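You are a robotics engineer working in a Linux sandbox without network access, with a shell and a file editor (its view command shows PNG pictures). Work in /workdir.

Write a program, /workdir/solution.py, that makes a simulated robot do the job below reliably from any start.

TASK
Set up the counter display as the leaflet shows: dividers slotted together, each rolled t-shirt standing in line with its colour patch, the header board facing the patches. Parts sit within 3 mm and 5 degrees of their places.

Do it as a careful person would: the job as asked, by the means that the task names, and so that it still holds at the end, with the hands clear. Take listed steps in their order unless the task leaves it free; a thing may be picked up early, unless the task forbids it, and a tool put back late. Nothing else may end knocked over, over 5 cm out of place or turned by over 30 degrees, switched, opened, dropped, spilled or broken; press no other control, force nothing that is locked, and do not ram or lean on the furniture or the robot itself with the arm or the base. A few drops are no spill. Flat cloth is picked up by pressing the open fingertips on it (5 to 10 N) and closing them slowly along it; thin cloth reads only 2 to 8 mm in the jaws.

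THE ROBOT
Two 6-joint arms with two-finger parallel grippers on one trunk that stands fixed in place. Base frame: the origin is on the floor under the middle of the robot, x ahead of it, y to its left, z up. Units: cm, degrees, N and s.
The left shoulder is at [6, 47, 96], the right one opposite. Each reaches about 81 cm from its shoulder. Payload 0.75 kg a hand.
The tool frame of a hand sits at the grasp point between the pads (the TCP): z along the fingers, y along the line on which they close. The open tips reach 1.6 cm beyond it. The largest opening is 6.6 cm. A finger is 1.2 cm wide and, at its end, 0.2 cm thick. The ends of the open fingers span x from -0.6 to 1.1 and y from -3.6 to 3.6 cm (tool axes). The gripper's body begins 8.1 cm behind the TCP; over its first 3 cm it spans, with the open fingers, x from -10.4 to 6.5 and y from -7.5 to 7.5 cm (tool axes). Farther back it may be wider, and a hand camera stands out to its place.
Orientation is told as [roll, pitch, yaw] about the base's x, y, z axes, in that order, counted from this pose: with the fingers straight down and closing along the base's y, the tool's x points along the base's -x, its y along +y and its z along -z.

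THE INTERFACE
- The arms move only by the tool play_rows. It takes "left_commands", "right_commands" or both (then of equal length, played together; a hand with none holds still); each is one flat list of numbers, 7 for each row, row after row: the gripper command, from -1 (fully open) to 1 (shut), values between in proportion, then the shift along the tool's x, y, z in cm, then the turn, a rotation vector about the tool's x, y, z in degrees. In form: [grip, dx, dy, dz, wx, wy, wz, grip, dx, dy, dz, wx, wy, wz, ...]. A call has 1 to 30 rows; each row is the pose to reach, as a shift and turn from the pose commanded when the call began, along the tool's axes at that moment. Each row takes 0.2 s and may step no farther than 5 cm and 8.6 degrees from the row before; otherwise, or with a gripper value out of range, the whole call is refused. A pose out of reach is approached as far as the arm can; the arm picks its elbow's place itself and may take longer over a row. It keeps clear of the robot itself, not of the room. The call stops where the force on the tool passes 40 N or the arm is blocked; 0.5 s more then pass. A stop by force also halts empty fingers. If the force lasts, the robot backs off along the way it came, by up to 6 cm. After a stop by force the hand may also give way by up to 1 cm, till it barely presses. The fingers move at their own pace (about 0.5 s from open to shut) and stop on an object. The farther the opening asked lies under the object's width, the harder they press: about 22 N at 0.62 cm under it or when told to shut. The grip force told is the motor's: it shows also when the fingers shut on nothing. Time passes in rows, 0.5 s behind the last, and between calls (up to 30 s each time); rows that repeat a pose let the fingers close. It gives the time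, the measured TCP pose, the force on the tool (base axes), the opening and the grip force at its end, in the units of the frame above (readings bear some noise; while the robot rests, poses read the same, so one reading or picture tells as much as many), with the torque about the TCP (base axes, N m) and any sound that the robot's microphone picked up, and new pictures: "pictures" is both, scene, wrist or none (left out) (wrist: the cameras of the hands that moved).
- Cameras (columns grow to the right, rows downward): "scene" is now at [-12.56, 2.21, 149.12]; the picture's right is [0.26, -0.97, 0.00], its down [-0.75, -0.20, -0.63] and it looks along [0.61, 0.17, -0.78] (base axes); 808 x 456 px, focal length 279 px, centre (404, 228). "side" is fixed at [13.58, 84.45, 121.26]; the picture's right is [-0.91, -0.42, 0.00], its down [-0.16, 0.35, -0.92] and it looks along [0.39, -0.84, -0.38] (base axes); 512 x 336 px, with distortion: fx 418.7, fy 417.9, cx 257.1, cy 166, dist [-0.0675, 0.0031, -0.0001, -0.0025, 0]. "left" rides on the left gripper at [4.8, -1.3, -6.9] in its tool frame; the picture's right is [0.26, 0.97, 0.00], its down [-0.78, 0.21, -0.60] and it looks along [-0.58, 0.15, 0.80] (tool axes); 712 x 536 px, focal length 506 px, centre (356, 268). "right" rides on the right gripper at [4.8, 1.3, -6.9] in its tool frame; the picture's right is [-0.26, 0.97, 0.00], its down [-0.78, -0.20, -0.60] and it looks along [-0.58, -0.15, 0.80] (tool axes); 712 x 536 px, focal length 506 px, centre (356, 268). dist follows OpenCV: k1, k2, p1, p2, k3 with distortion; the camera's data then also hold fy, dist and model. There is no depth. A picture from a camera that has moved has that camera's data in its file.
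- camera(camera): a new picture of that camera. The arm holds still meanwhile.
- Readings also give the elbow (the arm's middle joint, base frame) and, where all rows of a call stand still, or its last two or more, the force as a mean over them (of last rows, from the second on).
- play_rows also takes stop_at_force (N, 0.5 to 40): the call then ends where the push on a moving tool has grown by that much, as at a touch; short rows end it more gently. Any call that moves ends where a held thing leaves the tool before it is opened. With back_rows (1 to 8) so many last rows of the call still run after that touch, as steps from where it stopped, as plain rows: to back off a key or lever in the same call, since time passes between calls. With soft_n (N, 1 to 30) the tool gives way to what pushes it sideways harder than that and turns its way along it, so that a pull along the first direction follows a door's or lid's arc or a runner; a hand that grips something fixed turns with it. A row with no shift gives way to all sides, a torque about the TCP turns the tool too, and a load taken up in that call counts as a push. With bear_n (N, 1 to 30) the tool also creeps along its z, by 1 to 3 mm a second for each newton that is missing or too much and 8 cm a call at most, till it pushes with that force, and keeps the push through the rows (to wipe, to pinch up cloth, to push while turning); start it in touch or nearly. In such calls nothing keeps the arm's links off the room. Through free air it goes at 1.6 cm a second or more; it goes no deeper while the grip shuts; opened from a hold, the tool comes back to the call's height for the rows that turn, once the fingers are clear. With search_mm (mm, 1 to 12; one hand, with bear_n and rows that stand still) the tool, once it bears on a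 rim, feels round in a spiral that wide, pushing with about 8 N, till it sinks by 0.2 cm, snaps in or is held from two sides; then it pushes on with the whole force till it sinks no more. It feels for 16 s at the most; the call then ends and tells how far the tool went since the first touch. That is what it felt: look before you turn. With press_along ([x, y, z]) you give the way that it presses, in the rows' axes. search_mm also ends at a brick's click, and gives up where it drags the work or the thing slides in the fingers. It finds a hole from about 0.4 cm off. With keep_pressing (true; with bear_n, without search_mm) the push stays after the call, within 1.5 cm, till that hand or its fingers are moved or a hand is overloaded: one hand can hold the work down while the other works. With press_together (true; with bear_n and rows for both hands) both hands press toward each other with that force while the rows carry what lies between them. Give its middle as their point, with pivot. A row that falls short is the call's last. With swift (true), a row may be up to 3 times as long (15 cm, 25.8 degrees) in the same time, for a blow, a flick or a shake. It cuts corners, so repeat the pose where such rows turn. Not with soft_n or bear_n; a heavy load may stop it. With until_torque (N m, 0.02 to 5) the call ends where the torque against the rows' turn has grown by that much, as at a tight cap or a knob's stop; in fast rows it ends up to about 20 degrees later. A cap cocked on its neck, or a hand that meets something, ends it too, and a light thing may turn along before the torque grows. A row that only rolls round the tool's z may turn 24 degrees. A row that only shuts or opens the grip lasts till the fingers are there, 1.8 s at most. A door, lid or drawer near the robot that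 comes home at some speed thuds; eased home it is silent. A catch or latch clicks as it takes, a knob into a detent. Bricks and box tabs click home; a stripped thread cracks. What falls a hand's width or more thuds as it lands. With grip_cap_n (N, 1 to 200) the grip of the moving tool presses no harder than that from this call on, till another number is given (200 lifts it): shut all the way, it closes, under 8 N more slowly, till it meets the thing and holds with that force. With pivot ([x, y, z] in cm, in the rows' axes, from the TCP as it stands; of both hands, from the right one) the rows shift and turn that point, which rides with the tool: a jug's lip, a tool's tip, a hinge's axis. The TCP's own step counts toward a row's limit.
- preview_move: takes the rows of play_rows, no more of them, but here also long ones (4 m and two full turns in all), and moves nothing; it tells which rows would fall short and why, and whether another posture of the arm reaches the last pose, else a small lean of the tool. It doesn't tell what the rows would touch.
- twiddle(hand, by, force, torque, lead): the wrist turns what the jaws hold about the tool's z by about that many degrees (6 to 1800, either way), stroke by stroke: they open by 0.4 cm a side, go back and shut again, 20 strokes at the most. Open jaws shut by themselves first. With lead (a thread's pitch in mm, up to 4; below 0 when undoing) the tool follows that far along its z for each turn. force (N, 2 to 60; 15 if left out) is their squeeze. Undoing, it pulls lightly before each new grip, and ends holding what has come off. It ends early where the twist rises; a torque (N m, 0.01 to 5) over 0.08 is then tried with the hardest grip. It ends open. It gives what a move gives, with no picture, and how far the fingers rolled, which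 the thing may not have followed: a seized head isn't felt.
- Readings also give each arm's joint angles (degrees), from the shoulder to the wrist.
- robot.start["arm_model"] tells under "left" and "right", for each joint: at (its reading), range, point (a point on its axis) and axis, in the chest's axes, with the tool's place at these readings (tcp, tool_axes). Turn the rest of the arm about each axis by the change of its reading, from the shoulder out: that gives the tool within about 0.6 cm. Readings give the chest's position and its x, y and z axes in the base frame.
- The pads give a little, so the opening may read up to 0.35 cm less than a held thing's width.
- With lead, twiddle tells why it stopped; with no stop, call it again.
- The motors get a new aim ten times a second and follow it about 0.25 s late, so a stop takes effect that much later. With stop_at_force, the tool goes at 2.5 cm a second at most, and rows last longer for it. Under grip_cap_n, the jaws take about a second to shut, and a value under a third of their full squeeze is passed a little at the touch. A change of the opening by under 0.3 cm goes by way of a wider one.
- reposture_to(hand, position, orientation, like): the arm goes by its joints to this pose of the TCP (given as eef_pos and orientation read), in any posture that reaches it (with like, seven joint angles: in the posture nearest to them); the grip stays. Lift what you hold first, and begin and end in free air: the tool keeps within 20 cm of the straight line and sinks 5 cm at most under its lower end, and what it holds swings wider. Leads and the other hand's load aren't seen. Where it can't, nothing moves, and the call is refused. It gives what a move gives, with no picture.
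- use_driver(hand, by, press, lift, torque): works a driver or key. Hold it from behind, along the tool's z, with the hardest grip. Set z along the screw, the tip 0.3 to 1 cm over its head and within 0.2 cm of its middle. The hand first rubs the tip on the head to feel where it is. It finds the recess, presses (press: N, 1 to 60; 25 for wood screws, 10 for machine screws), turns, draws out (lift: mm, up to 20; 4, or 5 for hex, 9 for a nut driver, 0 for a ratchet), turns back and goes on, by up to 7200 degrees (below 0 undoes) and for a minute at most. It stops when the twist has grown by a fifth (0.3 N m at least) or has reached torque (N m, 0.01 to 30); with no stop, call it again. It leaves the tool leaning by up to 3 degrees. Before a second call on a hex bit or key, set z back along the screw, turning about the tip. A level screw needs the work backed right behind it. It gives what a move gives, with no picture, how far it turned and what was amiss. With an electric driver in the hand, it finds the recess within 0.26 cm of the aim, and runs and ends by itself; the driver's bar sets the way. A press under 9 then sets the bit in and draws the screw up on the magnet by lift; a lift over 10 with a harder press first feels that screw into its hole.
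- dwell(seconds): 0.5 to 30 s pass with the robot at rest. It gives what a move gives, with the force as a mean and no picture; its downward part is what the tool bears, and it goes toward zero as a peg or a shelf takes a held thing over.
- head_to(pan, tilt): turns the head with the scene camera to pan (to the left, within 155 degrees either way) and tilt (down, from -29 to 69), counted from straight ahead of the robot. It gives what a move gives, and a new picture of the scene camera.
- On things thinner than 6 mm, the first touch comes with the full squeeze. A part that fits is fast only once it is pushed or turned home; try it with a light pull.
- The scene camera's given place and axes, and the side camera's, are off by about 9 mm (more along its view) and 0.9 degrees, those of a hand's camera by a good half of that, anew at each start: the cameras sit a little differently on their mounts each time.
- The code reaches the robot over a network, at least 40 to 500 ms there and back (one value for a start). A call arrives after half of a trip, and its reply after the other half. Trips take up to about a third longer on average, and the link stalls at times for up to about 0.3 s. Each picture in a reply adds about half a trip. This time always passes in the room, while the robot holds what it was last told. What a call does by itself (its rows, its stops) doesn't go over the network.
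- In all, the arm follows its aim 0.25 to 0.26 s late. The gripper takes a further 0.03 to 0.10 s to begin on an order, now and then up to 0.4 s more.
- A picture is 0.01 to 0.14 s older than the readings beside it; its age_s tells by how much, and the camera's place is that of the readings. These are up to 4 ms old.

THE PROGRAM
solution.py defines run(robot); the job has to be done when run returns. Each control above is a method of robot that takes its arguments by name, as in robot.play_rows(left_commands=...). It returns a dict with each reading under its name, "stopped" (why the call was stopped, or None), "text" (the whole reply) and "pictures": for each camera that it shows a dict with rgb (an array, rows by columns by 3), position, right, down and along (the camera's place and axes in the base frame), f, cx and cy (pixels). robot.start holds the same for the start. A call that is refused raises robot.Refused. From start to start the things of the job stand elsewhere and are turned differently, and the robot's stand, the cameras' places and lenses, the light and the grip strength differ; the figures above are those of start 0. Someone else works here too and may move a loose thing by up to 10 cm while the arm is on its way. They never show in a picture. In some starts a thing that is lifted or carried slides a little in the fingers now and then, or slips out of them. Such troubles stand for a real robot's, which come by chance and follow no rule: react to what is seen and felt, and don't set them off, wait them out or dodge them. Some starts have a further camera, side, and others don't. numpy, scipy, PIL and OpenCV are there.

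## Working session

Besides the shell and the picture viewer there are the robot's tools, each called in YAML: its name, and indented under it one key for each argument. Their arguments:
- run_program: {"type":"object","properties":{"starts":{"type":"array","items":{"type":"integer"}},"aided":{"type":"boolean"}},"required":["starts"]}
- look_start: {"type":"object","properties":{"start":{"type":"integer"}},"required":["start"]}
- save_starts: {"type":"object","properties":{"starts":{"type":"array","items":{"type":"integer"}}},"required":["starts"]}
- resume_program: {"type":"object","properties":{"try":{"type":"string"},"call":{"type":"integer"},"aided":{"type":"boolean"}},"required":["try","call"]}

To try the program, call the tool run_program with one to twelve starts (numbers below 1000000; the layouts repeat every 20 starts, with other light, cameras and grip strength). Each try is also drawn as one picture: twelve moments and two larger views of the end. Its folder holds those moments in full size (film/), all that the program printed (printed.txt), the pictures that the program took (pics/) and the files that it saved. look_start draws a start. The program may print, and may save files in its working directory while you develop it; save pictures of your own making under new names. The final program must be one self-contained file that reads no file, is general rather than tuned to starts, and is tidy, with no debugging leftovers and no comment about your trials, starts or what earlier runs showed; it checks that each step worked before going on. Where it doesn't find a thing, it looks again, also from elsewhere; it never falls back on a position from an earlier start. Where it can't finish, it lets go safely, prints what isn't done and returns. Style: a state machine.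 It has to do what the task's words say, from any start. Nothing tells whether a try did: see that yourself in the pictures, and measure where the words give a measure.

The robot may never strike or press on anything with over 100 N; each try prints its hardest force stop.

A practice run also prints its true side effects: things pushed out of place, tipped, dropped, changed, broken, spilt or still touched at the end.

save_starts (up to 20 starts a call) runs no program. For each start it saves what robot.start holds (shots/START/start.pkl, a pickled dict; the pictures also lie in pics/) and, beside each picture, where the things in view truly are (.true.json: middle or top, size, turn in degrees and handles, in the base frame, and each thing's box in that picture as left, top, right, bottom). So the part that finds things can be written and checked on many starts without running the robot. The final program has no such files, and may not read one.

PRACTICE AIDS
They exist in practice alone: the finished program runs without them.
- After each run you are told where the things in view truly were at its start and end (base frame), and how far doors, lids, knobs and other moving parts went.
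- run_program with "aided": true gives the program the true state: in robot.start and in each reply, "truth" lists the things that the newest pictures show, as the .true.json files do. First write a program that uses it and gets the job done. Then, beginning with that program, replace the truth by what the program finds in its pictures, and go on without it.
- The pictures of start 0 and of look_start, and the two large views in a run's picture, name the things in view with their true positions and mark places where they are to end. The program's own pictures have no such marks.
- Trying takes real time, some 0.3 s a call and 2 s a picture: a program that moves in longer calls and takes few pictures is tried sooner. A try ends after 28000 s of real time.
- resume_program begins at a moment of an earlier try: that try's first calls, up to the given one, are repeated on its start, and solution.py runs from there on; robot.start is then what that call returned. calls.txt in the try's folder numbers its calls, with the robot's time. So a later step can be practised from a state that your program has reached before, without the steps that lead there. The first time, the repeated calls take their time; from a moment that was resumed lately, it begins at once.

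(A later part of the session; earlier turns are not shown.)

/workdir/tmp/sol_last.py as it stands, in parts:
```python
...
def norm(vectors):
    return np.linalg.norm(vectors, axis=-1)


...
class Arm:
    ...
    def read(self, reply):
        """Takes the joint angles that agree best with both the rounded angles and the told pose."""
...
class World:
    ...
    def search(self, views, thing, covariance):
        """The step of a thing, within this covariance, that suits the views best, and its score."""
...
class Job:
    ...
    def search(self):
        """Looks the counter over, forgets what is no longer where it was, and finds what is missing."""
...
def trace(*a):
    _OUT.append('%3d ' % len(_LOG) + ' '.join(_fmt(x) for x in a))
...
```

```bash
cd /workdir; sed -n 1,400p runs/009_start32/trace.txt | grep -v "found" | cut -c1-230 | sed -n 18,125p
```

```text
 26  look 26 r cam 0.00 tr:0.85/423 0.2s
 27  look 27 r cam 0.08 tr:0.85/203 [-0.01 -0.01 -0.07 0.00 0.00 -0.01] 0.2s
 28  look 10 l cam 0.01 tr:0.90/902 0.3s
 28  look 11 l cam 0.00 tr:0.89/533 0.3s
 28  look 12 l cam 0.00 tr:0.94/771 sh:0.56/16 0.2s
 28  look 13 l cam 0.01 tr:0.83/648 0.4s
 28  look 15 l cam 0.01 tr:0.89/752 0.2s
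 28  look 16 l cam 0.01 tr:0.88/841 0.5s
 28  look 17 l cam 0.00 tr:0.83/188 0.3s
 28  look 18 l cam 0.00 tr:0.91/108 0.2s
 28  look 20 r cam 0.00 tr:0.93/887 0.3s
 28  look 21 r cam 0.00 tr:0.91/548 0.3s
 28  look 22 r cam 0.01 tr:0.94/729 0.2s
 28  look 23 r cam 0.01 tr:0.76/851 0.4s
 28  look 24 r cam 0.00 tr:0.88/622 lo:0.59/22 0.3s
 28  look 25 r cam 0.00 tr:0.83/848 he:0.58/110 0.5s
 28  look 26 r cam 0.01 tr:0.85/421 0.3s
 28  look 27 r cam 0.01 tr:0.85/200 0.3s
 28 survey -> choose t=122
 28 == plan left lo [43.98 32.95 75.26] -> [54.20 3.98 75.92] cost 3.47 tilt 30 grip [-0.00 1.79 5.10] yaw [-89.99 -89.96] str [38.00 57.37]
 29  look 29 l cam 0.03 tr:0.82/388 lo:0.97/143 [-0.01 -0.03 0.00 -0.01 0.17 -0.03] 0.7s
 30   settle [0.16 -0.04 0.04 -0.08 -0.18 0.27] [0.02 0.03 -0.14 0.23 -0.15 0.06] [1.00 1.00 0.93 1.00 -1.00 -1.00]
 31   settle [-0.09 -0.03 -0.08 -0.10 -0.10 -0.27] [0.01 0.04 0.20 0.24 -0.09 -0.55] [0.49 0.84 -1.00 1.00 -1.00 1.00]
 33 grasp -> carry t=168 w 0.20
 34 carry -> align t=174 w 0.20
 35  look 35 r cam 0.01 tr:0.91/751 lo*:0.87/196 [0.10 0.01 -0.03 -0.13 0.25 0.22] 0.5s
 36  look 36 l cam 0.01 tr:0.92/188 lo*:0.98/48 [0.01 0.03 0.01 0.05 0.00 -0.05] 0.3s
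 37   settle [0.05 0.07 0.16 0.08 -0.18 -0.08] [-0.04 -0.15 -0.05 -0.17 0.12 -0.04] [-1.00 1.00 1.00 1.00 -1.00 -1.00]
 39  look 39 r cam 0.01 tr:0.96/682 lo*:0.89/184 [-0.01 0.01 0.02 -0.09 0.08 0.03] 0.4s
 39 down 4.67 True tool [0.06 0.09 -0.18 -0.11 0.18 0.16] part [0.07 0.05 -0.18 -0.04 0.05 0.23] tray [51.77 3.99 75.32] -0.05 w 0.20
 41  look 41 r cam 0.01 tr:0.96/746 lo*:0.92/171 [0.02 0.01 -0.01 -0.09 -0.15 0.10] 0.5s
 41 down 3.17 True tool [-0.04 -0.03 -0.14 0.13 0.14 0.03] part [-0.03 -0.00 -0.13 -0.06 0.00 0.00] tray [51.77 3.99 75.32] -0.05 w 0.20
 43  look 43 r cam 0.01 tr:0.95/742 lo*:0.87/158 [-0.02 0.01 -0.02 -0.14 0.14 0.10] 0.6s
 43 down 1.50 True tool [0.04 0.06 -0.17 -0.02 0.07 0.12] part [0.05 0.05 -0.14 0.12 -0.10 0.10] tray [51.77 3.99 75.32] -0.04 w 0.20
 45  look 45 r cam 0.01 tr:0.96/741 lo*:0.89/96 [0.03 0.00 0.01 0.00 0.23 0.08] 0.4s
 45 down -0.05 True tool [0.04 0.03 -0.01 -0.07 -0.01 0.19] part [0.06 0.02 -0.01 -0.01 -0.13 0.22] tray [51.78 3.99 75.32] -0.05 w 0.20
 45 insert -> release t=200 w 0.20
 49  look 49 r cam 0.00 tr:0.95/818 lo:0.91/137 [0.00 0.01 0.00 -0.06 -0.20 -0.22] 0.5s
 49  look 48 l cam 0.01 tr:0.85/231 lo:0.95/99 [-0.11 -0.04 0.02 0.02 0.94 0.01] 0.5s
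 49 placed long divider [[0.91 137] [0.95 99]] [0.04 0.62] [-0.05 -0.02 -0.03 -0.05 0.62 0.01]
 49 == plan left lo [59.60 32.98 75.25] -> [48.93 3.99 75.92] cost 11.79 tilt 45 grip [-0.00 7.57 5.49] yaw [-90.07 -90.01] str [54.10 47.85]
 50  look 50 l cam 0.04 tr:0.93/191 lo:0.88/190 t-0:0.59/37 [0.00 -0.06 0.01 0.10 0.19 0.07] 0.4s
 51   settle [-0.08 0.13 -0.09 0.20 0.03 0.13] [-0.10 -0.14 0.38 -0.14 -0.26 -0.09] [1.00 1.00 1.00 1.00 -1.00 -1.00]
 53 grasp -> carry t=228 w 0.20
 54 carry -> align t=234 w 0.20
 55  look 55 r cam 0.00 tr:0.96/741 lo*:0.89/205 [0.12 0.01 -0.05 0.04 0.18 0.48] 0.5s
 56  look 56 l cam 0.02 tr:0.81/274 lo*:0.86/59 [-0.06 0.02 0.00 0.00 -0.07 0.14] 0.5s
 57   settle [0.04 -0.04 0.03 0.01 0.09 0.05] [0.02 0.07 -0.20 -0.10 0.09 0.25] [0.29 1.00 1.00 1.00 -1.00 -1.00]
 59  look 59 r cam 0.00 tr:0.96/767 lo*:0.90/197 sh:0.57/67 [0.09 0.01 -0.00 -0.11 0.13 0.14] 0.6s
 59 down 4.67 True tool [-0.05 0.06 -0.04 0.03 0.09 0.23] part [0.00 0.12 -0.10 0.15 -0.09 0.18] tray [51.77 3.99 75.32] -0.02 w 0.20
 61  look 61 r cam 0.00 tr:0.96/767 lo*:0.89/185 sh:0.52/44 [-0.04 0.01 0.01 -0.07 -0.18 0.05] 1.0s
 61 down 3.17 True tool [-0.01 -0.03 0.03 -0.14 -0.13 -0.25] part [-0.01 -0.08 0.07 -0.33 -0.21 -0.20] tray [51.77 3.99 75.32] -0.01 w 0.20
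 63  look 63 r cam 0.00 tr:0.95/769 lo*:0.81/172 sh:0.24/17 [0.02 0.00 -0.02 -0.05 0.20 0.21] 0.9s
 63 down 1.50 True tool [-0.02 0.09 -0.06 0.12 0.11 0.07] part [-0.00 0.11 -0.07 0.31 -0.09 -0.06] tray [51.77 4.00 75.32] 0.01 w 0.20
 65  look 65 r cam 0.00 tr:0.93/757 lo*:0.80/162 [0.06 0.03 -0.01 -0.24 0.25 0.24] 0.4s
 65 down -0.05 True tool [0.01 -0.02 0.14 0.00 -0.10 -0.15] part [0.12 0.02 0.07 0.25 -0.50 0.12] tray [51.77 4.00 75.32] 0.02 w 0.20
 65 insert -> release t=263 w 0.20
 69  look 69 r cam 0.00 tr:0.94/804 lo:0.93/137 [-0.02 -0.01 -0.07 -0.19 -0.14 -0.06] 0.4s
 69  look 68 l cam 0.01 tr:0.88/351 lo:0.83/137 [-0.08 -0.03 0.02 -0.03 0.65 -0.05] 0.3s
 69 placed long divider [[0.93 137] [0.83 137]] [0.04 0.03] [0.02 -0.02 -0.02 0.02 0.01 0.02]
 69 == plan left sh [38.75 32.96 75.28] -> [51.57 9.29 75.92] cost 1.90 tilt 10 grip [0.00 -0.10 5.14] yaw [-89.97 -0.01] str [34.66 56.68]
 70  look 70 l cam 0.01 tr:0.95/475 sh:0.94/97 [0.03 0.02 -0.00 0.00 0.01 -0.00] 0.3s
 71   settle [-0.01 -0.10 -0.02 -0.05 0.14 -0.20] [0.11 0.12 -0.16 0.09 0.18 -0.13] [1.00 1.00 1.00 1.00 -1.00 -1.00]
 73 grasp -> carry t=285 w 0.20
 75 carry -> align t=293 w 0.20
 76  look 76 r cam 0.00 tr:0.95/684 sh*:0.83/154 [0.06 0.00 0.02 -0.24 0.35 0.10] 0.5s
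 77  look 77 l cam 0.00 tr:0.79/124 sh*:0.93/41 [-0.05 0.05 0.06 0.19 -0.13 0.16] 0.4s
 78   settle [0.08 -0.10 0.31 -0.25 -0.13 0.41] [0.01 0.02 -0.63 0.06 0.39 0.37] [0.33 0.05 1.00 -1.00 -1.00 1.00]
 79   settle [0.04 -0.05 -0.12 -0.18 -0.11 0.07] [-0.01 0.03 0.18 0.04 -0.40 0.11] [0.21 0.57 -1.00 1.00 1.00 1.00]
 81  look 81 r cam 0.00 tr:0.97/665 sh*:0.85/139 [-0.03 0.01 -0.01 -0.14 0.02 -0.02] 0.4s
 81 down 4.67 True tool [0.09 0.00 -0.20 -0.01 0.02 -0.14] part [0.10 0.04 -0.18 0.20 0.02 -0.07] tray [51.77 3.99 75.32] 0.00 w 0.20
 83  look 83 r cam 0.00 tr:0.97/713 sh*:0.76/112 [0.03 0.01 0.01 -0.17 0.19 -0.01] 0.6s
 83 down 3.17 True tool [-0.03 -0.06 -0.18 0.10 -0.03 -0.32] part [-0.04 -0.04 -0.19 0.25 0.16 -0.23] tray [51.77 4.00 75.32] 0.00 w 0.20
 85  look 85 r cam 0.00 tr:0.96/683 sh*:0.76/86 [0.04 0.01 -0.01 -0.07 0.10 -0.07] 0.5s
 85 down 1.50 True tool [0.04 0.07 0.19 0.05 0.17 0.30] part [-0.01 0.06 0.21 0.05 0.25 0.37] tray [51.77 4.00 75.32] 0.01 w 0.20
 87  look 87 r cam 0.00 tr:0.97/662 sh*:0.79/61 [-0.03 0.00 -0.03 -0.03 -0.18 0.13] 0.5s
 87 down -0.05 True tool [-0.06 -0.11 0.02 -0.00 0.06 -0.08] part [-0.05 -0.10 0.06 0.05 -0.13 -0.17] tray [51.77 3.99 75.32] -0.01 w 0.20
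 87 insert -> release t=323 w 0.20
 91  look 91 r cam 0.00 tr:0.95/801 sh:0.89/100 he:0.45/60 [0.00 -0.02 -0.01 0.37 0.14 -0.09] 0.8s
 91  look 90 l cam 0.01 tr:0.69/144 sh:0.97/71 [0.02 0.01 -0.05 -0.50 0.04 0.03] 0.3s
 91 placed short divider [[0.89 100] [0.97 71]] [0.12 0.25] [-0.02 -0.11 -0.05 -0.09 0.06 -0.23]
 91 == plan left sh [49.18 32.97 75.29] -> [51.57 3.98 75.92] cost 3.09 tilt 25 grip [-0.00 -0.81 5.12] yaw [-90.02 0.03] str [43.59 57.32]
 93  look 93 l cam 0.01 tr:0.88/290 sh:0.90/89 [0.01 0.01 -0.00 -0.01 0.18 -0.03] 0.7s
 94   settle [-0.11 0.18 -0.19 0.25 0.17 0.09] [-0.11 0.06 0.25 -0.23 -0.16 0.07] [1.00 1.00 0.42 1.00 -1.00 -1.00]
 95   settle [-0.16 -0.04 -0.14 0.17 0.09 -0.23] [0.14 0.03 0.24 -0.13 -0.14 -0.07] [-1.00 1.00 1.00 -1.00 -1.00 1.00]
 96   settle [0.07 -0.01 0.04 -0.00 -0.11 -0.01] [0.00 0.01 -0.11 -0.02 -0.00 0.00] [1.00 0.76 1.00 -1.00 -1.00 -1.00]
 98 grasp -> carry t=356 w 0.20
100 carry -> align t=364 w 0.20
101  look 101 r cam 0.00 tr:0.95/692 sh*:0.81/126 [0.09 0.00 -0.01 -0.12 0.40 0.39] 0.4s
102  look 102 l cam 0.00 tr:0.82/177 sh*:0.82/44 [-0.05 0.05 0.10 0.24 -0.18 0.08] 0.4s
103   settle [-0.06 0.04 -0.03 -0.02 -0.07 0.22] [0.05 -0.19 0.46 -0.17 -0.20 0.41] [1.00 1.00 1.00 -1.00 -1.00 1.00]
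105  look 105 r cam 0.00 tr:0.95/668 sh*:0.81/98 [-0.02 0.01 0.01 -0.14 -0.14 0.04] 0.5s
105 down 4.67 True tool [-0.03 -0.02 -0.04 0.17 0.00 -0.09] part [-0.01 0.01 -0.03 0.31 -0.11 -0.02] tray [51.77 3.99 75.32] 0.02 w 0.20
107  look 107 r cam 0.00 tr:0.95/657 sh*:0.69/68 [0.00 0.00 -0.05 -0.06 0.02 -0.05] 0.4s
107 down 3.17 True tool [-0.00 0.08 -0.03 0.04 0.13 0.09] part [-0.03 0.09 0.03 0.06 0.15 0.17] tray [51.77 3.99 75.32] 0.01 w 0.20
109  look 109 r cam 0.00 tr:0.96/652 sh*:0.59/41 [0.08 0.00 -0.00 -0.09 0.44 -0.08] 0.5s
109 down 1.50 True tool [-0.01 0.10 0.06 0.25 0.10 -0.05] part [-0.08 0.11 0.05 0.25 0.58 0.09] tray [51.77 4.00 75.32] 0.00 w 0.20
111  look 111 r cam 0.00 tr:0.95/665 sh*:0.29/21 he:0.47/43 [-0.00 -0.00 0.00 0.00 0.00 0.00] 0.6s
111 down -0.05 False tool [-0.06 -0.01 0.07 -0.01 -0.09 0.05] part [-0.06 -0.00 0.08 -0.01 -0.09 0.05] tray [51.77 3.99 75.32] 0.00 w 0.20
111 insert -> release t=391 w 0.20
115  look 115 r cam 0.00 tr:0.94/718 sh:0.92/100 [-0.01 -0.03 -0.01 0.35 0.20 -0.14] 0.5s
115  look 114 l cam 0.01 tr:0.92/173 sh:0.96/67 [-0.00 -0.02 -0.02 -0.42 0.01 0.06] 0.4s
115 placed short divider [[0.92 100] [0.96 67]] [0.08 0.14] [-0.07 -0.04 -0.01 -0.08 0.11 -0.04]
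115 == plan left sh [54.39 32.98 75.28] -> [51.57 -1.30 75.92] cost 5.33 tilt 25 grip [-0.00 4.69 5.12] yaw [-90.06 -0.01] str [48.34 58.13]
117  look 117 l cam 0.00 tr:0.85/275 sh:0.91/142 t-0:0.60/43 [0.00 0.02 0.00 0.02 0.28 0.02] 0.4s
118   settle [-0.01 0.15 -0.23 0.11 0.29 0.12] [-0.14 0.34 -0.17 -0.16 0.09 0.12] [1.00 1.00 1.00 1.00 -1.00 -1.00]
119   settle [0.05 -0.02 0.08 -0.10 -0.28 -0.28] [-0.01 -0.07 -0.03 0.12 -0.01 -0.40] [-1.00 1.00 -1.00 -1.00 1.00 1.00]
121 grasp -> carry t=420 w 0.20
```

```bash
cd /workdir; for s in 32 33 35 24; do echo == $s; grep -E "placed t-|placed he|centre \[|== plan.* t-" runs/009_start$s/trace.txt | cut -c1-200 | awk '/placed/{print substr($0,1,4), $(NF-7),$(NF-6),$(NF-5),$(NF-4),$(NF-3),$(NF-2),$(NF-1)} /centre/{printf "c%s %s ", $3,$4}' ; grep "down" runs/009_start$s/trace.txt | sed -n '1p;20p;$p' | sed 's/.*tray/tray/'; done; cat runs/009_start32/printed.txt | tail -40 | cut -c1-400
```

```text
== 32
155  [0.04 0.31] [0.00 -0.02 0.01 0.26 0.16
c[-0.00 -0.05 172  [0.06 0.95] [0.05 -0.12 0.00 -0.66 -0.67
188  [0.14 0.32] [-0.08 0.14 0.02 0.28 0.17
c[-0.04 0.10 205  [0.11 0.42] [0.03 0.10 0.01 -0.14 -0.39
c[-0.06 -0.12 222  [0.13 0.29] [0.04 -0.13 -0.02 -0.15 0.24
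c[0.08 -0.04 239  [0.06 0.20] [0.06 -0.04 -0.03 -0.14 -0.14
c[-0.03 0.03 259  [0.11 0.58] [-0.04 0.10 0.01 -0.12 0.57
c[-0.11 0.13 c[0.01 -0.09 276  [0.06 0.17] [0.06 0.02 0.00 0.17 0.05
c[0.07 0.04 293  [0.14 0.42] [0.13 0.10 -0.01 0.39 -0.17
c[-0.06 0.09 310  [0.12 0.41] [-0.03 0.12 0.02 -0.07 0.40
c[0.00 0.03 326  [0.11 0.32] [0.10 -0.01 -0.00 -0.29 0.14
c[0.20 0.15 c[-0.03 -0.01 343  [0.19 0.84] [-0.13 0.01 0.00 0.34 -0.77
c[0.00 -0.05 359  [0.06 0.29] [0.04 -0.06 0.00 -0.29 0.07
c[0.06 0.08 376  [0.13 0.32] [0.10 0.06 0.03 0.25 0.20
399  [0.15 0.49] [-0.12 -0.15 -0.09 -0.38 0.27
tray [51.77 3.99 75.32] -0.05 w 0.20
tray [51.77 4.00 75.32] 0.01 w 0.20
tray [51.69 4.01 75.32] 0.02 w 0.21
== 33
158  [0.09 0.06] [0.00 0.10 -0.00 0.06 -0.02
c[0.04 -0.02 176  [0.12 0.88] [0.14 -0.13 0.02 -0.56 -0.69
192  [0.11 0.02] [0.05 -0.09 0.00 0.02 -0.02
c[0.07 0.01 209  [0.15 0.50] [0.18 -0.05 -0.01 -0.31 -0.39
c[-0.16 0.03 c[0.34 -0.11 c[-0.16 0.19 229  [0.15 0.19] [0.15 0.07 -0.02 0.09 -0.17
c[0.01 0.02 246  [0.02 0.45] [0.04 -0.01 -0.01 -0.30 -0.34
c[0.03 0.09 265  [0.14 0.19] [0.02 0.14 -0.01 0.12 -0.14
c[0.05 0.06 281  [0.14 0.22] [0.07 0.14 -0.01 0.20 -0.09
c[0.10 0.07 297  [0.18 0.23] [0.07 0.14 -0.11 0.23 -0.00
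c[-0.00 0.11 314  [0.12 0.44] [0.02 0.15 -0.02 0.36 -0.25
c[0.07 -0.04 331  [0.08 0.59] [0.11 -0.00 -0.01 0.28 -0.51
c[0.09 0.17 c[-0.07 -0.18 c[-0.20 0.18 350  [0.05 0.15] [-0.04 0.02 -0.02 0.15 -0.02
c[-0.05 0.06 368  [0.09 0.68] [-0.00 0.11 -0.01 0.34 -0.59
c[-0.07 0.02 384  [0.07 0.33] [-0.00 0.08 -0.00 0.16 -0.29
408  [0.05 0.12] [0.00 0.01 -0.05 -0.02 0.11
tray [51.44 3.46 74.84] -0.54 w 0.18
tray [51.42 3.47 74.84] -0.51 w 0.18
tray [51.38 3.48 74.84] -0.56 w 0.22
== 35
154  [0.10 0.10] [0.00 0.10 0.01 0.07 -0.06
c[0.05 -0.02 171  [0.04 0.65] [0.04 -0.08 -0.02 -0.61 -0.23
187  [0.06 0.06] [0.05 0.04 0.01 0.03 -0.05
c[0.03 -0.02 204  [0.03 0.21] [0.04 -0.02 -0.01 -0.02 -0.21
c[0.09 -0.17 c[-0.19 0.07 c[0.05 -0.09 223  [0.17 0.37] [0.14 -0.04 0.00 0.07 0.36
c[-0.05 -0.06 240  [0.03 0.45] [0.01 -0.01 -0.01 -0.44 0.12
c[-0.05 -0.01 259  [0.18 0.20] [-0.15 0.10 -0.00 0.19 -0.03
c[0.16 0.15 c[-0.01 -0.23 c[-0.17 0.07 278  [0.12 0.49] [-0.10 -0.02 0.00 0.49 -0.07
c[-0.01 -0.15 c[0.18 0.08 c[-0.14 0.03 297  [0.14 0.18] [-0.03 -0.12 -0.03 0.14 0.11
c[0.16 0.05 c[-0.17 0.03 c[0.10 0.02 316  [0.04 0.72] [-0.00 0.04 -0.01 0.60 -0.40
c[0.05 0.17 c[-0.04 -0.02 334  [0.15 0.29] [-0.04 0.16 0.00 0.15 0.25
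c[-0.02 0.05 351  [0.12 0.71] [-0.03 0.15 -0.02 0.62 -0.36
c[0.10 0.03 367  [0.15 0.18] [0.12 0.11 0.00 0.18 -0.00
c[0.19 0.14 c[-0.05 0.02 384  [0.07 0.54] [-0.03 0.08 0.01 0.47 -0.27
407  [0.04 0.29] [0.00 -0.03 -0.02 0.03 -0.19
tray [51.49 3.91 75.01] -0.11 w 0.18
tray [51.43 3.94 75.01] -0.01 w 0.18
tray [51.43 3.94 75.01] -0.03 w 0.20
== 24
154  [0.17 0.16] [0.09 -0.13 0.02 0.12 0.11
c[0.15 -0.07 c[-0.07 -0.09 173  [0.13 0.49] [-0.10 -0.11 0.00 -0.47 -0.14
189  [0.14 0.18] [-0.07 -0.11 0.02 0.11 0.15
c[-0.03 0.16 c[0.02 0.00 207  [0.05 0.70] [0.09 -0.01 -0.01 -0.33 -0.61
c[-0.08 -0.07 224  [0.10 0.27] [-0.11 0.01 -0.03 -0.15 0.22
c[0.14 -0.19 c[-0.12 0.01 242  [0.14 0.55] [-0.06 0.08 -0.02 -0.55 0.01
c[0.01 0.04 261  [0.07 0.25] [0.03 0.07 -0.01 0.19 0.15
c[0.12 0.13 c[-0.15 -0.04 c[0.04 0.07 279  [0.09 0.63] [-0.00 0.10 -0.02 0.32 -0.54
c[-0.04 -0.04 296  [0.10 0.42] [-0.04 -0.07 -0.07 -0.03 0.42
c[-0.16 -0.01 c[-0.09 0.10 c[0.07 -0.01 314  [0.07 0.22] [0.07 0.01 -0.00 0.22 -0.00
c[0.01 0.06 330  [0.17 0.37] [-0.15 0.08 -0.01 0.34 -0.16
c[-0.13 -0.01 c[-0.03 -0.06 347  [0.13 0.14] [-0.12 0.05 -0.02 0.13 -0.05
c[0.01 0.23 c[0.08 -0.04 364  [0.12 0.36] [0.08 -0.08 0.00 0.30 -0.19
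c[-0.10 0.15 c[0.01 0.11 381  [0.05 0.45] [0.02 0.09 0.00 0.45 -0.04
tray [51.60 4.07 75.20] 0.19 w 0.19
tray [51.52 4.11 75.20] 0.20 w 0.19
tray [51.52 4.11 75.20] 0.27 w 4.26
calls 399 done 18 cpu 169
```

```bash
cd /workdir; python - <<'EOF'
import re,glob,numpy as np
for f in sorted(glob.glob('runs/00[89]_*/trace.txt')):
    L=open(f).read().split('\n'); out=[]; n=0
    for i,l in enumerate(L):
        if '== plan' in l: plan=l; n+=1
        if ' look ' in l and '*' in l:
            v=re.findall(r'\[([^\]]*)\]',l)
            if v:
                d=np.array(v[-1].split(),float)
                if np.linalg.norm(d[:3])>0.35 or np.linalg.norm(d[3:])>2: out.append(f"   {l[:4]} {plan.split()[4]} tilt {plan.split('tilt ')[1].split()[0]} {re.search(r'\S+\*\S+',l).group()} {d} prev: {L[i-1][4:30]}")
    print(f,n,'moves'); print('\n'.join(out))
EOF
```

```text
runs/008_start0/trace.txt 22 moves
    50  lo tilt 45 lo*:0.89/207 [0.42 0.01 0.07 0.11 2.85 0.09] prev: carry -> align t=223 w 0.2
    73  sh tilt 10 sh*:0.87/157 [ 0.18 -0.02  0.53 -0.31  0.18  0.2 ] prev: carry -> align t=286 w 0.2
runs/008_start1/trace.txt 4 moves

runs/008_start2/trace.txt 4 moves

runs/008_start3/trace.txt 4 moves

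runs/009_start24/trace.txt 19 moves
    57  lo tilt 45 lo*:0.88/206 [ 0.48  0.02  0.12 -0.11  2.93  0.44] prev: carry -> align t=246 w 0.1
   162  t-0 tilt 20 t-0*:0.83/86 [ 0.1   0.01  0.66  0.01 -0.15 -0.  ] prev: carry -> align t=559 w 4.2
   237  t-1 tilt 36 t-1*:0.94/36 [ 0.09 -0.    0.34 -0.01 -0.88  0.01] prev: down 4.37 True tool [-0.12
   273  t-1 tilt 32 t-1*:0.97/32 [ 0.29  0.    0.46  0.01 -0.25 -0.01] prev: down 4.37 True tool [-0.08
   302  t-2 tilt 32 t-2*:0.93/87 [ 0.76 -0.01  1.19  0.    0.6  -0.  ] prev: carry -> align t=974 w 4.2
runs/009_start25/trace.txt 19 moves

runs/009_start26/trace.txt 16 moves
    41  lo tilt 30 lo*:0.94/172 [ 0.2   0.02  0.   -0.34  2.28  0.11] prev:   settle [-0.02 0.01 -0.08
    43  lo tilt 30 lo*:0.95/149 [ 0.34  0.02 -0.11 -0.3   5.66 -0.07] prev: down 4.67 True tool [-0.00
    52  lo tilt 30 lo*:0.94/148 [ 0.15  0.01 -0.06 -0.15  2.76  0.03] prev: down 4.67 True tool [0.02 
   372  t-2 tilt 40 t-2*:0.92/87 [ 9.300e-01 -3.000e-02 -1.000e+00  1.800e-01  1.049e+01  1.000e-02] prev: insert -> align t=1149 w 4
   381  t-2 tilt 40 t-2*:0.85/88 [ 0.97 -0.04 -1.85  0.26 15.57 -0.06] prev: insert -> align t=1174 w 4
runs/009_start27/trace.txt 19 moves

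runs/009_start28/trace.txt 16 moves
   149  t-0 tilt 12 t-0*:0.98/81 [-0.09  0.    0.41  0.01  0.68 -0.  ] prev: carry -> align t=543 w 4.2
   221  t-0 tilt 28 t-0*:0.95/84 [ 0.22  0.02  0.29 -0.07  0.45  0.04] prev: carry -> align t=768 w 4.2
runs/009_start29/trace.txt 14 moves
   290  t-2 tilt 40 t-2*:0.84/58 [-0.24  0.05  0.31 -0.34 -2.46  0.27] prev:  look 289 l cam 0.00 tr:0.
runs/009_start30/trace.txt 0 moves

runs/009_start32/trace.txt 21 moves
   349  t-3 tilt 20 t-3*:0.94/87 [ 0.2   0.    0.33 -0.13  0.42  0.05] prev: carry -> align t=1048 w 4.
runs/009_start33/trace.txt 21 moves
   125  sh tilt 25 sh*:0.91/91 [ 0.44  0.    0.15 -0.07  3.83 -0.08] prev: carry -> align t=465 w 0.1
runs/009_start34/trace.txt 15 moves
   105  sh tilt 25 sh*:0.80/138 [ 0.07 -0.01  0.58 -0.28 -2.94 -0.4 ] prev: carry -> align t=394 w 0.1
   115  sh tilt 25 sh*:0.67/51 [ 0.17  0.01 -0.14 -0.09  2.74 -0.  ] prev: down 3.17 True tool [0.03 
runs/009_start35/trace.txt 21 moves
```

```bash
cd /workdir; grep -vE "found" runs/009_start26/trace.txt | awk '($1>=33 && $1<=60) || $1>=352' | cut -c1-210 | head -90
```

```text
 33 grasp -> carry t=173 w 0.20
 34 carry -> align t=178 w 0.20
 35  look 35 r cam 0.04 tr:0.93/763 lo*:0.89/192 [0.04 0.02 -0.18 0.06 0.56 0.79] 0.6s
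 36  look 36 l cam 0.05 tr:0.91/174 lo*:0.89/47 [-0.04 0.08 -0.06 0.55 0.02 -0.13] 0.4s
 37   settle [-0.11 0.04 0.06 0.21 0.16 0.05] [0.06 -0.19 0.17 -0.19 0.18 0.27] [1.00 -1.00 1.00 1.00 -1.00 -1.00]
 38   settle [-0.11 0.00 0.07 0.08 0.12 -0.10] [0.05 -0.14 0.10 -0.04 0.19 0.05] [1.00 -1.00 1.00 -1.00 1.00 1.00]
 39   settle [-0.02 0.01 -0.08 -0.09 0.04 -0.19] [-0.05 0.05 0.10 0.20 -0.02 -0.34] [1.00 -1.00 1.00 -0.94 1.00 1.00]
 41  look 41 r cam 0.03 tr:0.98/720 lo*:0.94/172 [0.20 0.02 0.00 -0.34 2.28 0.11] 0.6s
 41 down 4.67 True tool [-0.00 0.02 -0.16 0.01 0.11 0.11] part [0.01 0.20 -0.24 2.30 -0.12 0.14] tray [50.92 3.88 75.22] 0.12 w 0.20
 43  look 43 r cam 0.02 tr:0.99/756 lo*:0.95/149 [-0.04 0.04 -0.00 0.00 0.00 0.08] [0.34 0.02 -0.11 -0.30 5.66 -0.07] 0.5s
 43 down 3.17 True tool [0.01 -0.10 -0.06 -0.06 0.12 -0.13] part [0.03 0.21 -0.14 5.65 0.01 -0.15] tray [50.89 3.92 75.22] 0.20 w 0.20
 44 insert -> align t=205 w 0.20
 45  look 45 r cam 0.01 tr:0.93/777 lo*:0.87/174 [-0.02 0.00 -0.04 -0.02 0.19 0.13] 0.4s
 46  look 46 l cam 0.02 tr:0.91/139 lo*:0.92/60 [-0.06 -0.03 -0.05 0.39 0.10 -0.04] 0.3s
 47   settle [0.03 0.10 -0.10 -0.05 -0.13 0.07] [-0.09 -0.10 0.41 0.17 -0.34 -0.36] [-1.00 -1.00 1.00 1.00 -1.00 -1.00]
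 48   settle [0.08 0.02 -0.09 0.10 -0.01 0.00] [-0.03 0.21 -0.26 -0.14 0.07 0.07] [-1.00 -1.00 1.00 1.00 -1.00 -1.00]
 50  look 50 r cam 0.01 tr:0.98/709 lo*:0.95/164 [0.12 0.01 0.00 -0.19 1.80 -0.03] 0.4s
 50 down 4.67 True tool [0.02 0.09 -0.07 0.24 0.04 0.06] part [0.05 0.20 -0.14 2.06 -0.10 0.18] tray [50.88 3.94 75.22] 0.23 w 0.20
 52  look 52 r cam 0.01 tr:0.98/760 lo*:0.94/148 [0.15 0.01 -0.06 -0.15 2.76 0.03] 0.5s
 52 down 3.17 True tool [-0.02 -0.00 -0.12 0.06 0.02 0.24] part [0.01 0.14 -0.17 2.94 0.01 0.21] tray [50.85 3.98 75.22] 0.31 w 0.20
 54  look 54 r cam 0.01 tr:0.98/748 lo*:0.91/138 [0.02 0.01 0.01 -0.14 -0.02 0.10] 0.6s
 54 down 1.50 True tool [0.02 0.06 -0.08 0.25 0.12 0.17] part [0.03 0.09 -0.09 0.22 -0.03 0.16] tray [50.85 3.98 75.22] 0.32 w 0.20
 56  look 56 r cam 0.01 tr:0.98/732 lo*:0.91/128 he:0.52/42 [-0.02 0.02 -0.03 -0.27 -0.05 0.09] 1.0s
 56 down -0.05 True tool [0.07 0.02 0.01 0.08 0.09 -0.07] part [0.07 0.04 0.05 0.03 -0.14 0.02] tray [50.85 3.98 75.22] 0.31 w 0.20
 56 insert -> release t=237 w 0.20
 60  look 60 r cam 0.00 tr:0.98/832 lo:0.93/137 [-0.01 -0.03 -0.07 -0.08 -0.07 -0.21] 0.4s
 60  look 59 l cam 0.01 tr:0.80/275 lo:0.87/107 [-0.04 -0.02 0.03 0.00 0.11 0.02] 0.5s
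 60 placed long divider [[0.93 137] [0.87 107]] [0.04 0.20] [0.02 -0.01 -0.04 -0.04 -0.10 -0.17]
 60 == plan left lo [58.71 32.88 75.17] -> [48.00 3.96 75.82] cost 11.71 tilt 45 grip [-0.00 7.57 5.49] yaw [-89.80 -89.67] str [52.77 46.43]
352 centre -> release t=1092 w 4.28
356  look 356 l cam 0.00 tr:0.91/737 t-1:0.92/53 [0.02 0.11 0.01 -0.10 -0.26 0.00] 0.5s
356  look 355 r cam 0.05 tr:0.97/73 t-1:1.00/45 [-0.02 0.02 0.00 0.31 0.18 -0.00] 0.5s
356 placed t-shirt [[0.92 53] [1.00 45]] [0.06 0.17] [0.02 0.07 0.01 0.16 0.06 -0.16]
356 == plan right t-2 [41.05 -37.06 75.19] -> [55.88 1.35 75.82] cost 4.49 tilt 40 grip [-0.48 0.00 8.14] yaw [20.00 40.32] str [23.26 56.48]
357  look 357 r cam 0.02 t-2:0.50/38 t-2:0.92/49 [0.08 -0.02 -0.02 0.02 0.02 -0.00] 0.5s
358   settle [0.53 0.26 0.19 0.99 -1.35 -0.22] [-0.01 0.57 -0.27 1.06 -1.91 -0.59] [1.00 1.00 -1.00 1.00 1.00 -1.00]
359   settle [-0.03 -0.12 -0.20 -0.11 0.51 -0.47] [-0.02 0.28 -0.11 0.87 0.39 -0.48] [-0.28 1.00 -1.00 1.00 -1.00 -1.00]
361 grasp -> carry t=1119 w 4.27
362 carry -> align t=1125 w 4.28
363  look 363 l cam 0.00 tr:0.90/743 t-2*:0.93/87 [0.04 -0.01 0.16 -0.03 0.14 0.03] 0.5s
364  look 364 r cam 0.06 he:0.14/43 t-2*:0.81/53 [-0.22 0.09 -0.09 0.36 -0.51 -0.31] 0.4s
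365   settle [2.40 2.70 0.42 -2.05 -0.84 -5.54] [2.18 8.59 -17.36 -2.85 -8.78 2.81] [1.00 1.00 -1.00 -1.00 -1.00 1.00]
366   settle [2.66 2.32 0.40 -2.08 -0.76 -5.98] [1.78 8.46 -17.11 -2.83 -8.74 2.83] [1.00 1.00 -1.00 -1.00 -1.00 1.00]
367   settle [2.78 2.30 0.37 -2.03 -0.96 -6.06] [1.73 8.56 -17.16 -2.96 -8.49 2.88] [1.00 1.00 -1.00 -1.00 -1.00 1.00]
368   settle [2.88 2.23 0.42 -2.02 -0.99 -6.12] [1.61 8.58 -17.27 -2.93 -8.59 2.82] [1.00 1.00 -1.00 -1.00 -1.00 1.00]
370  look 370 l cam 0.00 tr:0.88/739 lo:0.48/33 sh:0.57/14 t-2*:0.36/85 [-0.00 0.00 0.00 -0.00 -0.00 0.00] 0.9s
370 down 4.37 False tool [-2.51 -1.66 1.44 3.34 -0.57 5.96] part [-2.51 -1.18 1.48 3.29 -0.52 5.94] tray [50.82 3.98 75.22] 0.40 w 4.27
371 insert -> align t=1149 w 4.27
372  look 372 l cam 0.00 tr:0.89/777 sh:0.43/14 t-2*:0.92/87 [0.93 -0.03 -1.00 0.18 10.49 0.01] 0.7s
373  look 373 r cam 0.00 he:0.40/65 t-2*:0.50/52 [-0.00 -0.00 0.00 0.00 -0.01 -0.00] 0.4s
374   settle [2.76 1.97 0.53 -1.31 -0.67 -4.84] [1.19 6.17 -12.94 -6.03 -6.54 5.42] [1.00 1.00 -1.00 -1.00 1.00 1.00]
375   settle [2.93 1.93 0.52 -1.45 -0.70 -5.07] [1.12 6.33 -13.28 -7.14 -6.73 6.51] [1.00 1.00 -1.00 -1.00 -1.00 1.00]
376   settle [2.92 1.90 0.52 -1.21 -0.49 -5.14] [1.04 6.28 -13.17 -6.17 -6.70 5.80] [1.00 1.00 -1.00 -1.00 -1.00 1.00]
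377   settle [2.90 1.90 0.51 -1.24 -0.68 -4.97] [1.05 6.26 -13.05 -5.87 -6.51 5.28] [1.00 1.00 -1.00 -1.00 -1.00 1.00]
379  look 379 l cam 0.00 tr:0.89/737 lo:0.45/33 sh:0.50/14 t-2*:0.35/85 [0.00 -0.00 0.00 0.00 -0.00 -0.00] 0.7s
379 down 4.37 False tool [-2.49 -1.44 1.38 2.91 -1.26 5.00] part [-2.42 -1.01 1.42 2.92 -1.16 4.95] tray [50.82 3.99 75.22] 0.42 w 4.27
380 insert -> align t=1174 w 4.25
381  look 381 l cam 0.00 tr:0.90/778 sh:0.50/14 t-2*:0.85/88 [0.97 -0.04 -1.85 0.26 15.57 -0.06] 0.7s
382  look 382 r cam 0.01 t-2*:0.56/43 [0.01 -0.04 0.01 0.08 0.26 -0.18] 0.3s
383   settle [4.57 6.01 -1.84 5.69 -8.78 -2.25] [2.58 14.66 -16.37 153.93 -6.21 -153.18] [1.00 1.00 -1.00 -1.00 1.00 1.00]
383 Traceback (most recent call last):
  File "solution.py", line 1521, in run
    try: job.run(getattr(job, state)) if state else job.run()
                                                    ~~~~~~~^^
  File "solution.py", line 1074, in run
    state = state()
  File "solution.py", line 1503, in g
    nx = f(self, *a, **k)
  File "solution.py", line 1379, in insert
    driver.settle(self.over_target(entry + 0.6), 0.18 if part.kind == 't-shirt' else 0.1)
    ~~~~~~~~~~~~~^^^^^^^^^^^^^^^^^^^^^^^^^^^^^^^^^^^^^^^^^^^^^^^^^^^^^^^^^^^^^^^^^^^^^^^^
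  File "solution.py", line 860, in settle
    self.move(goal)
    ~~~~~~~~~^^^^^^
  File "solution.py", line 847, in move
    return self.play(commands + commands[-1:] * 3 + [self.lead(q, np.zeros(6))], picture)
           ~~~~~~~~~^^^^^^^^^^^^^^^^^^^^^^^^^^^^^^^^^^^^^^^^^^^^^^^^^^^^^^^^^^^^^^^^^^^^^
  File "solution.py", line 812, in play
    reply = self.note(self.robot.play_rows(**options))
                      ~~~~~~~~~~~~~~~~~~~~^^^^^^^^^^^
  File "solution.py", line 1478, in f
    rep = getattr(s.r, n)(**k)
           ~~~~~~~~~~~~^^
Refused: row 1 steps farther than a row can; nothing moved
383 end tr [50.82 3.99 75.22] 0.43
383 end lo [53.29 4.01 75.80] 0.32
```

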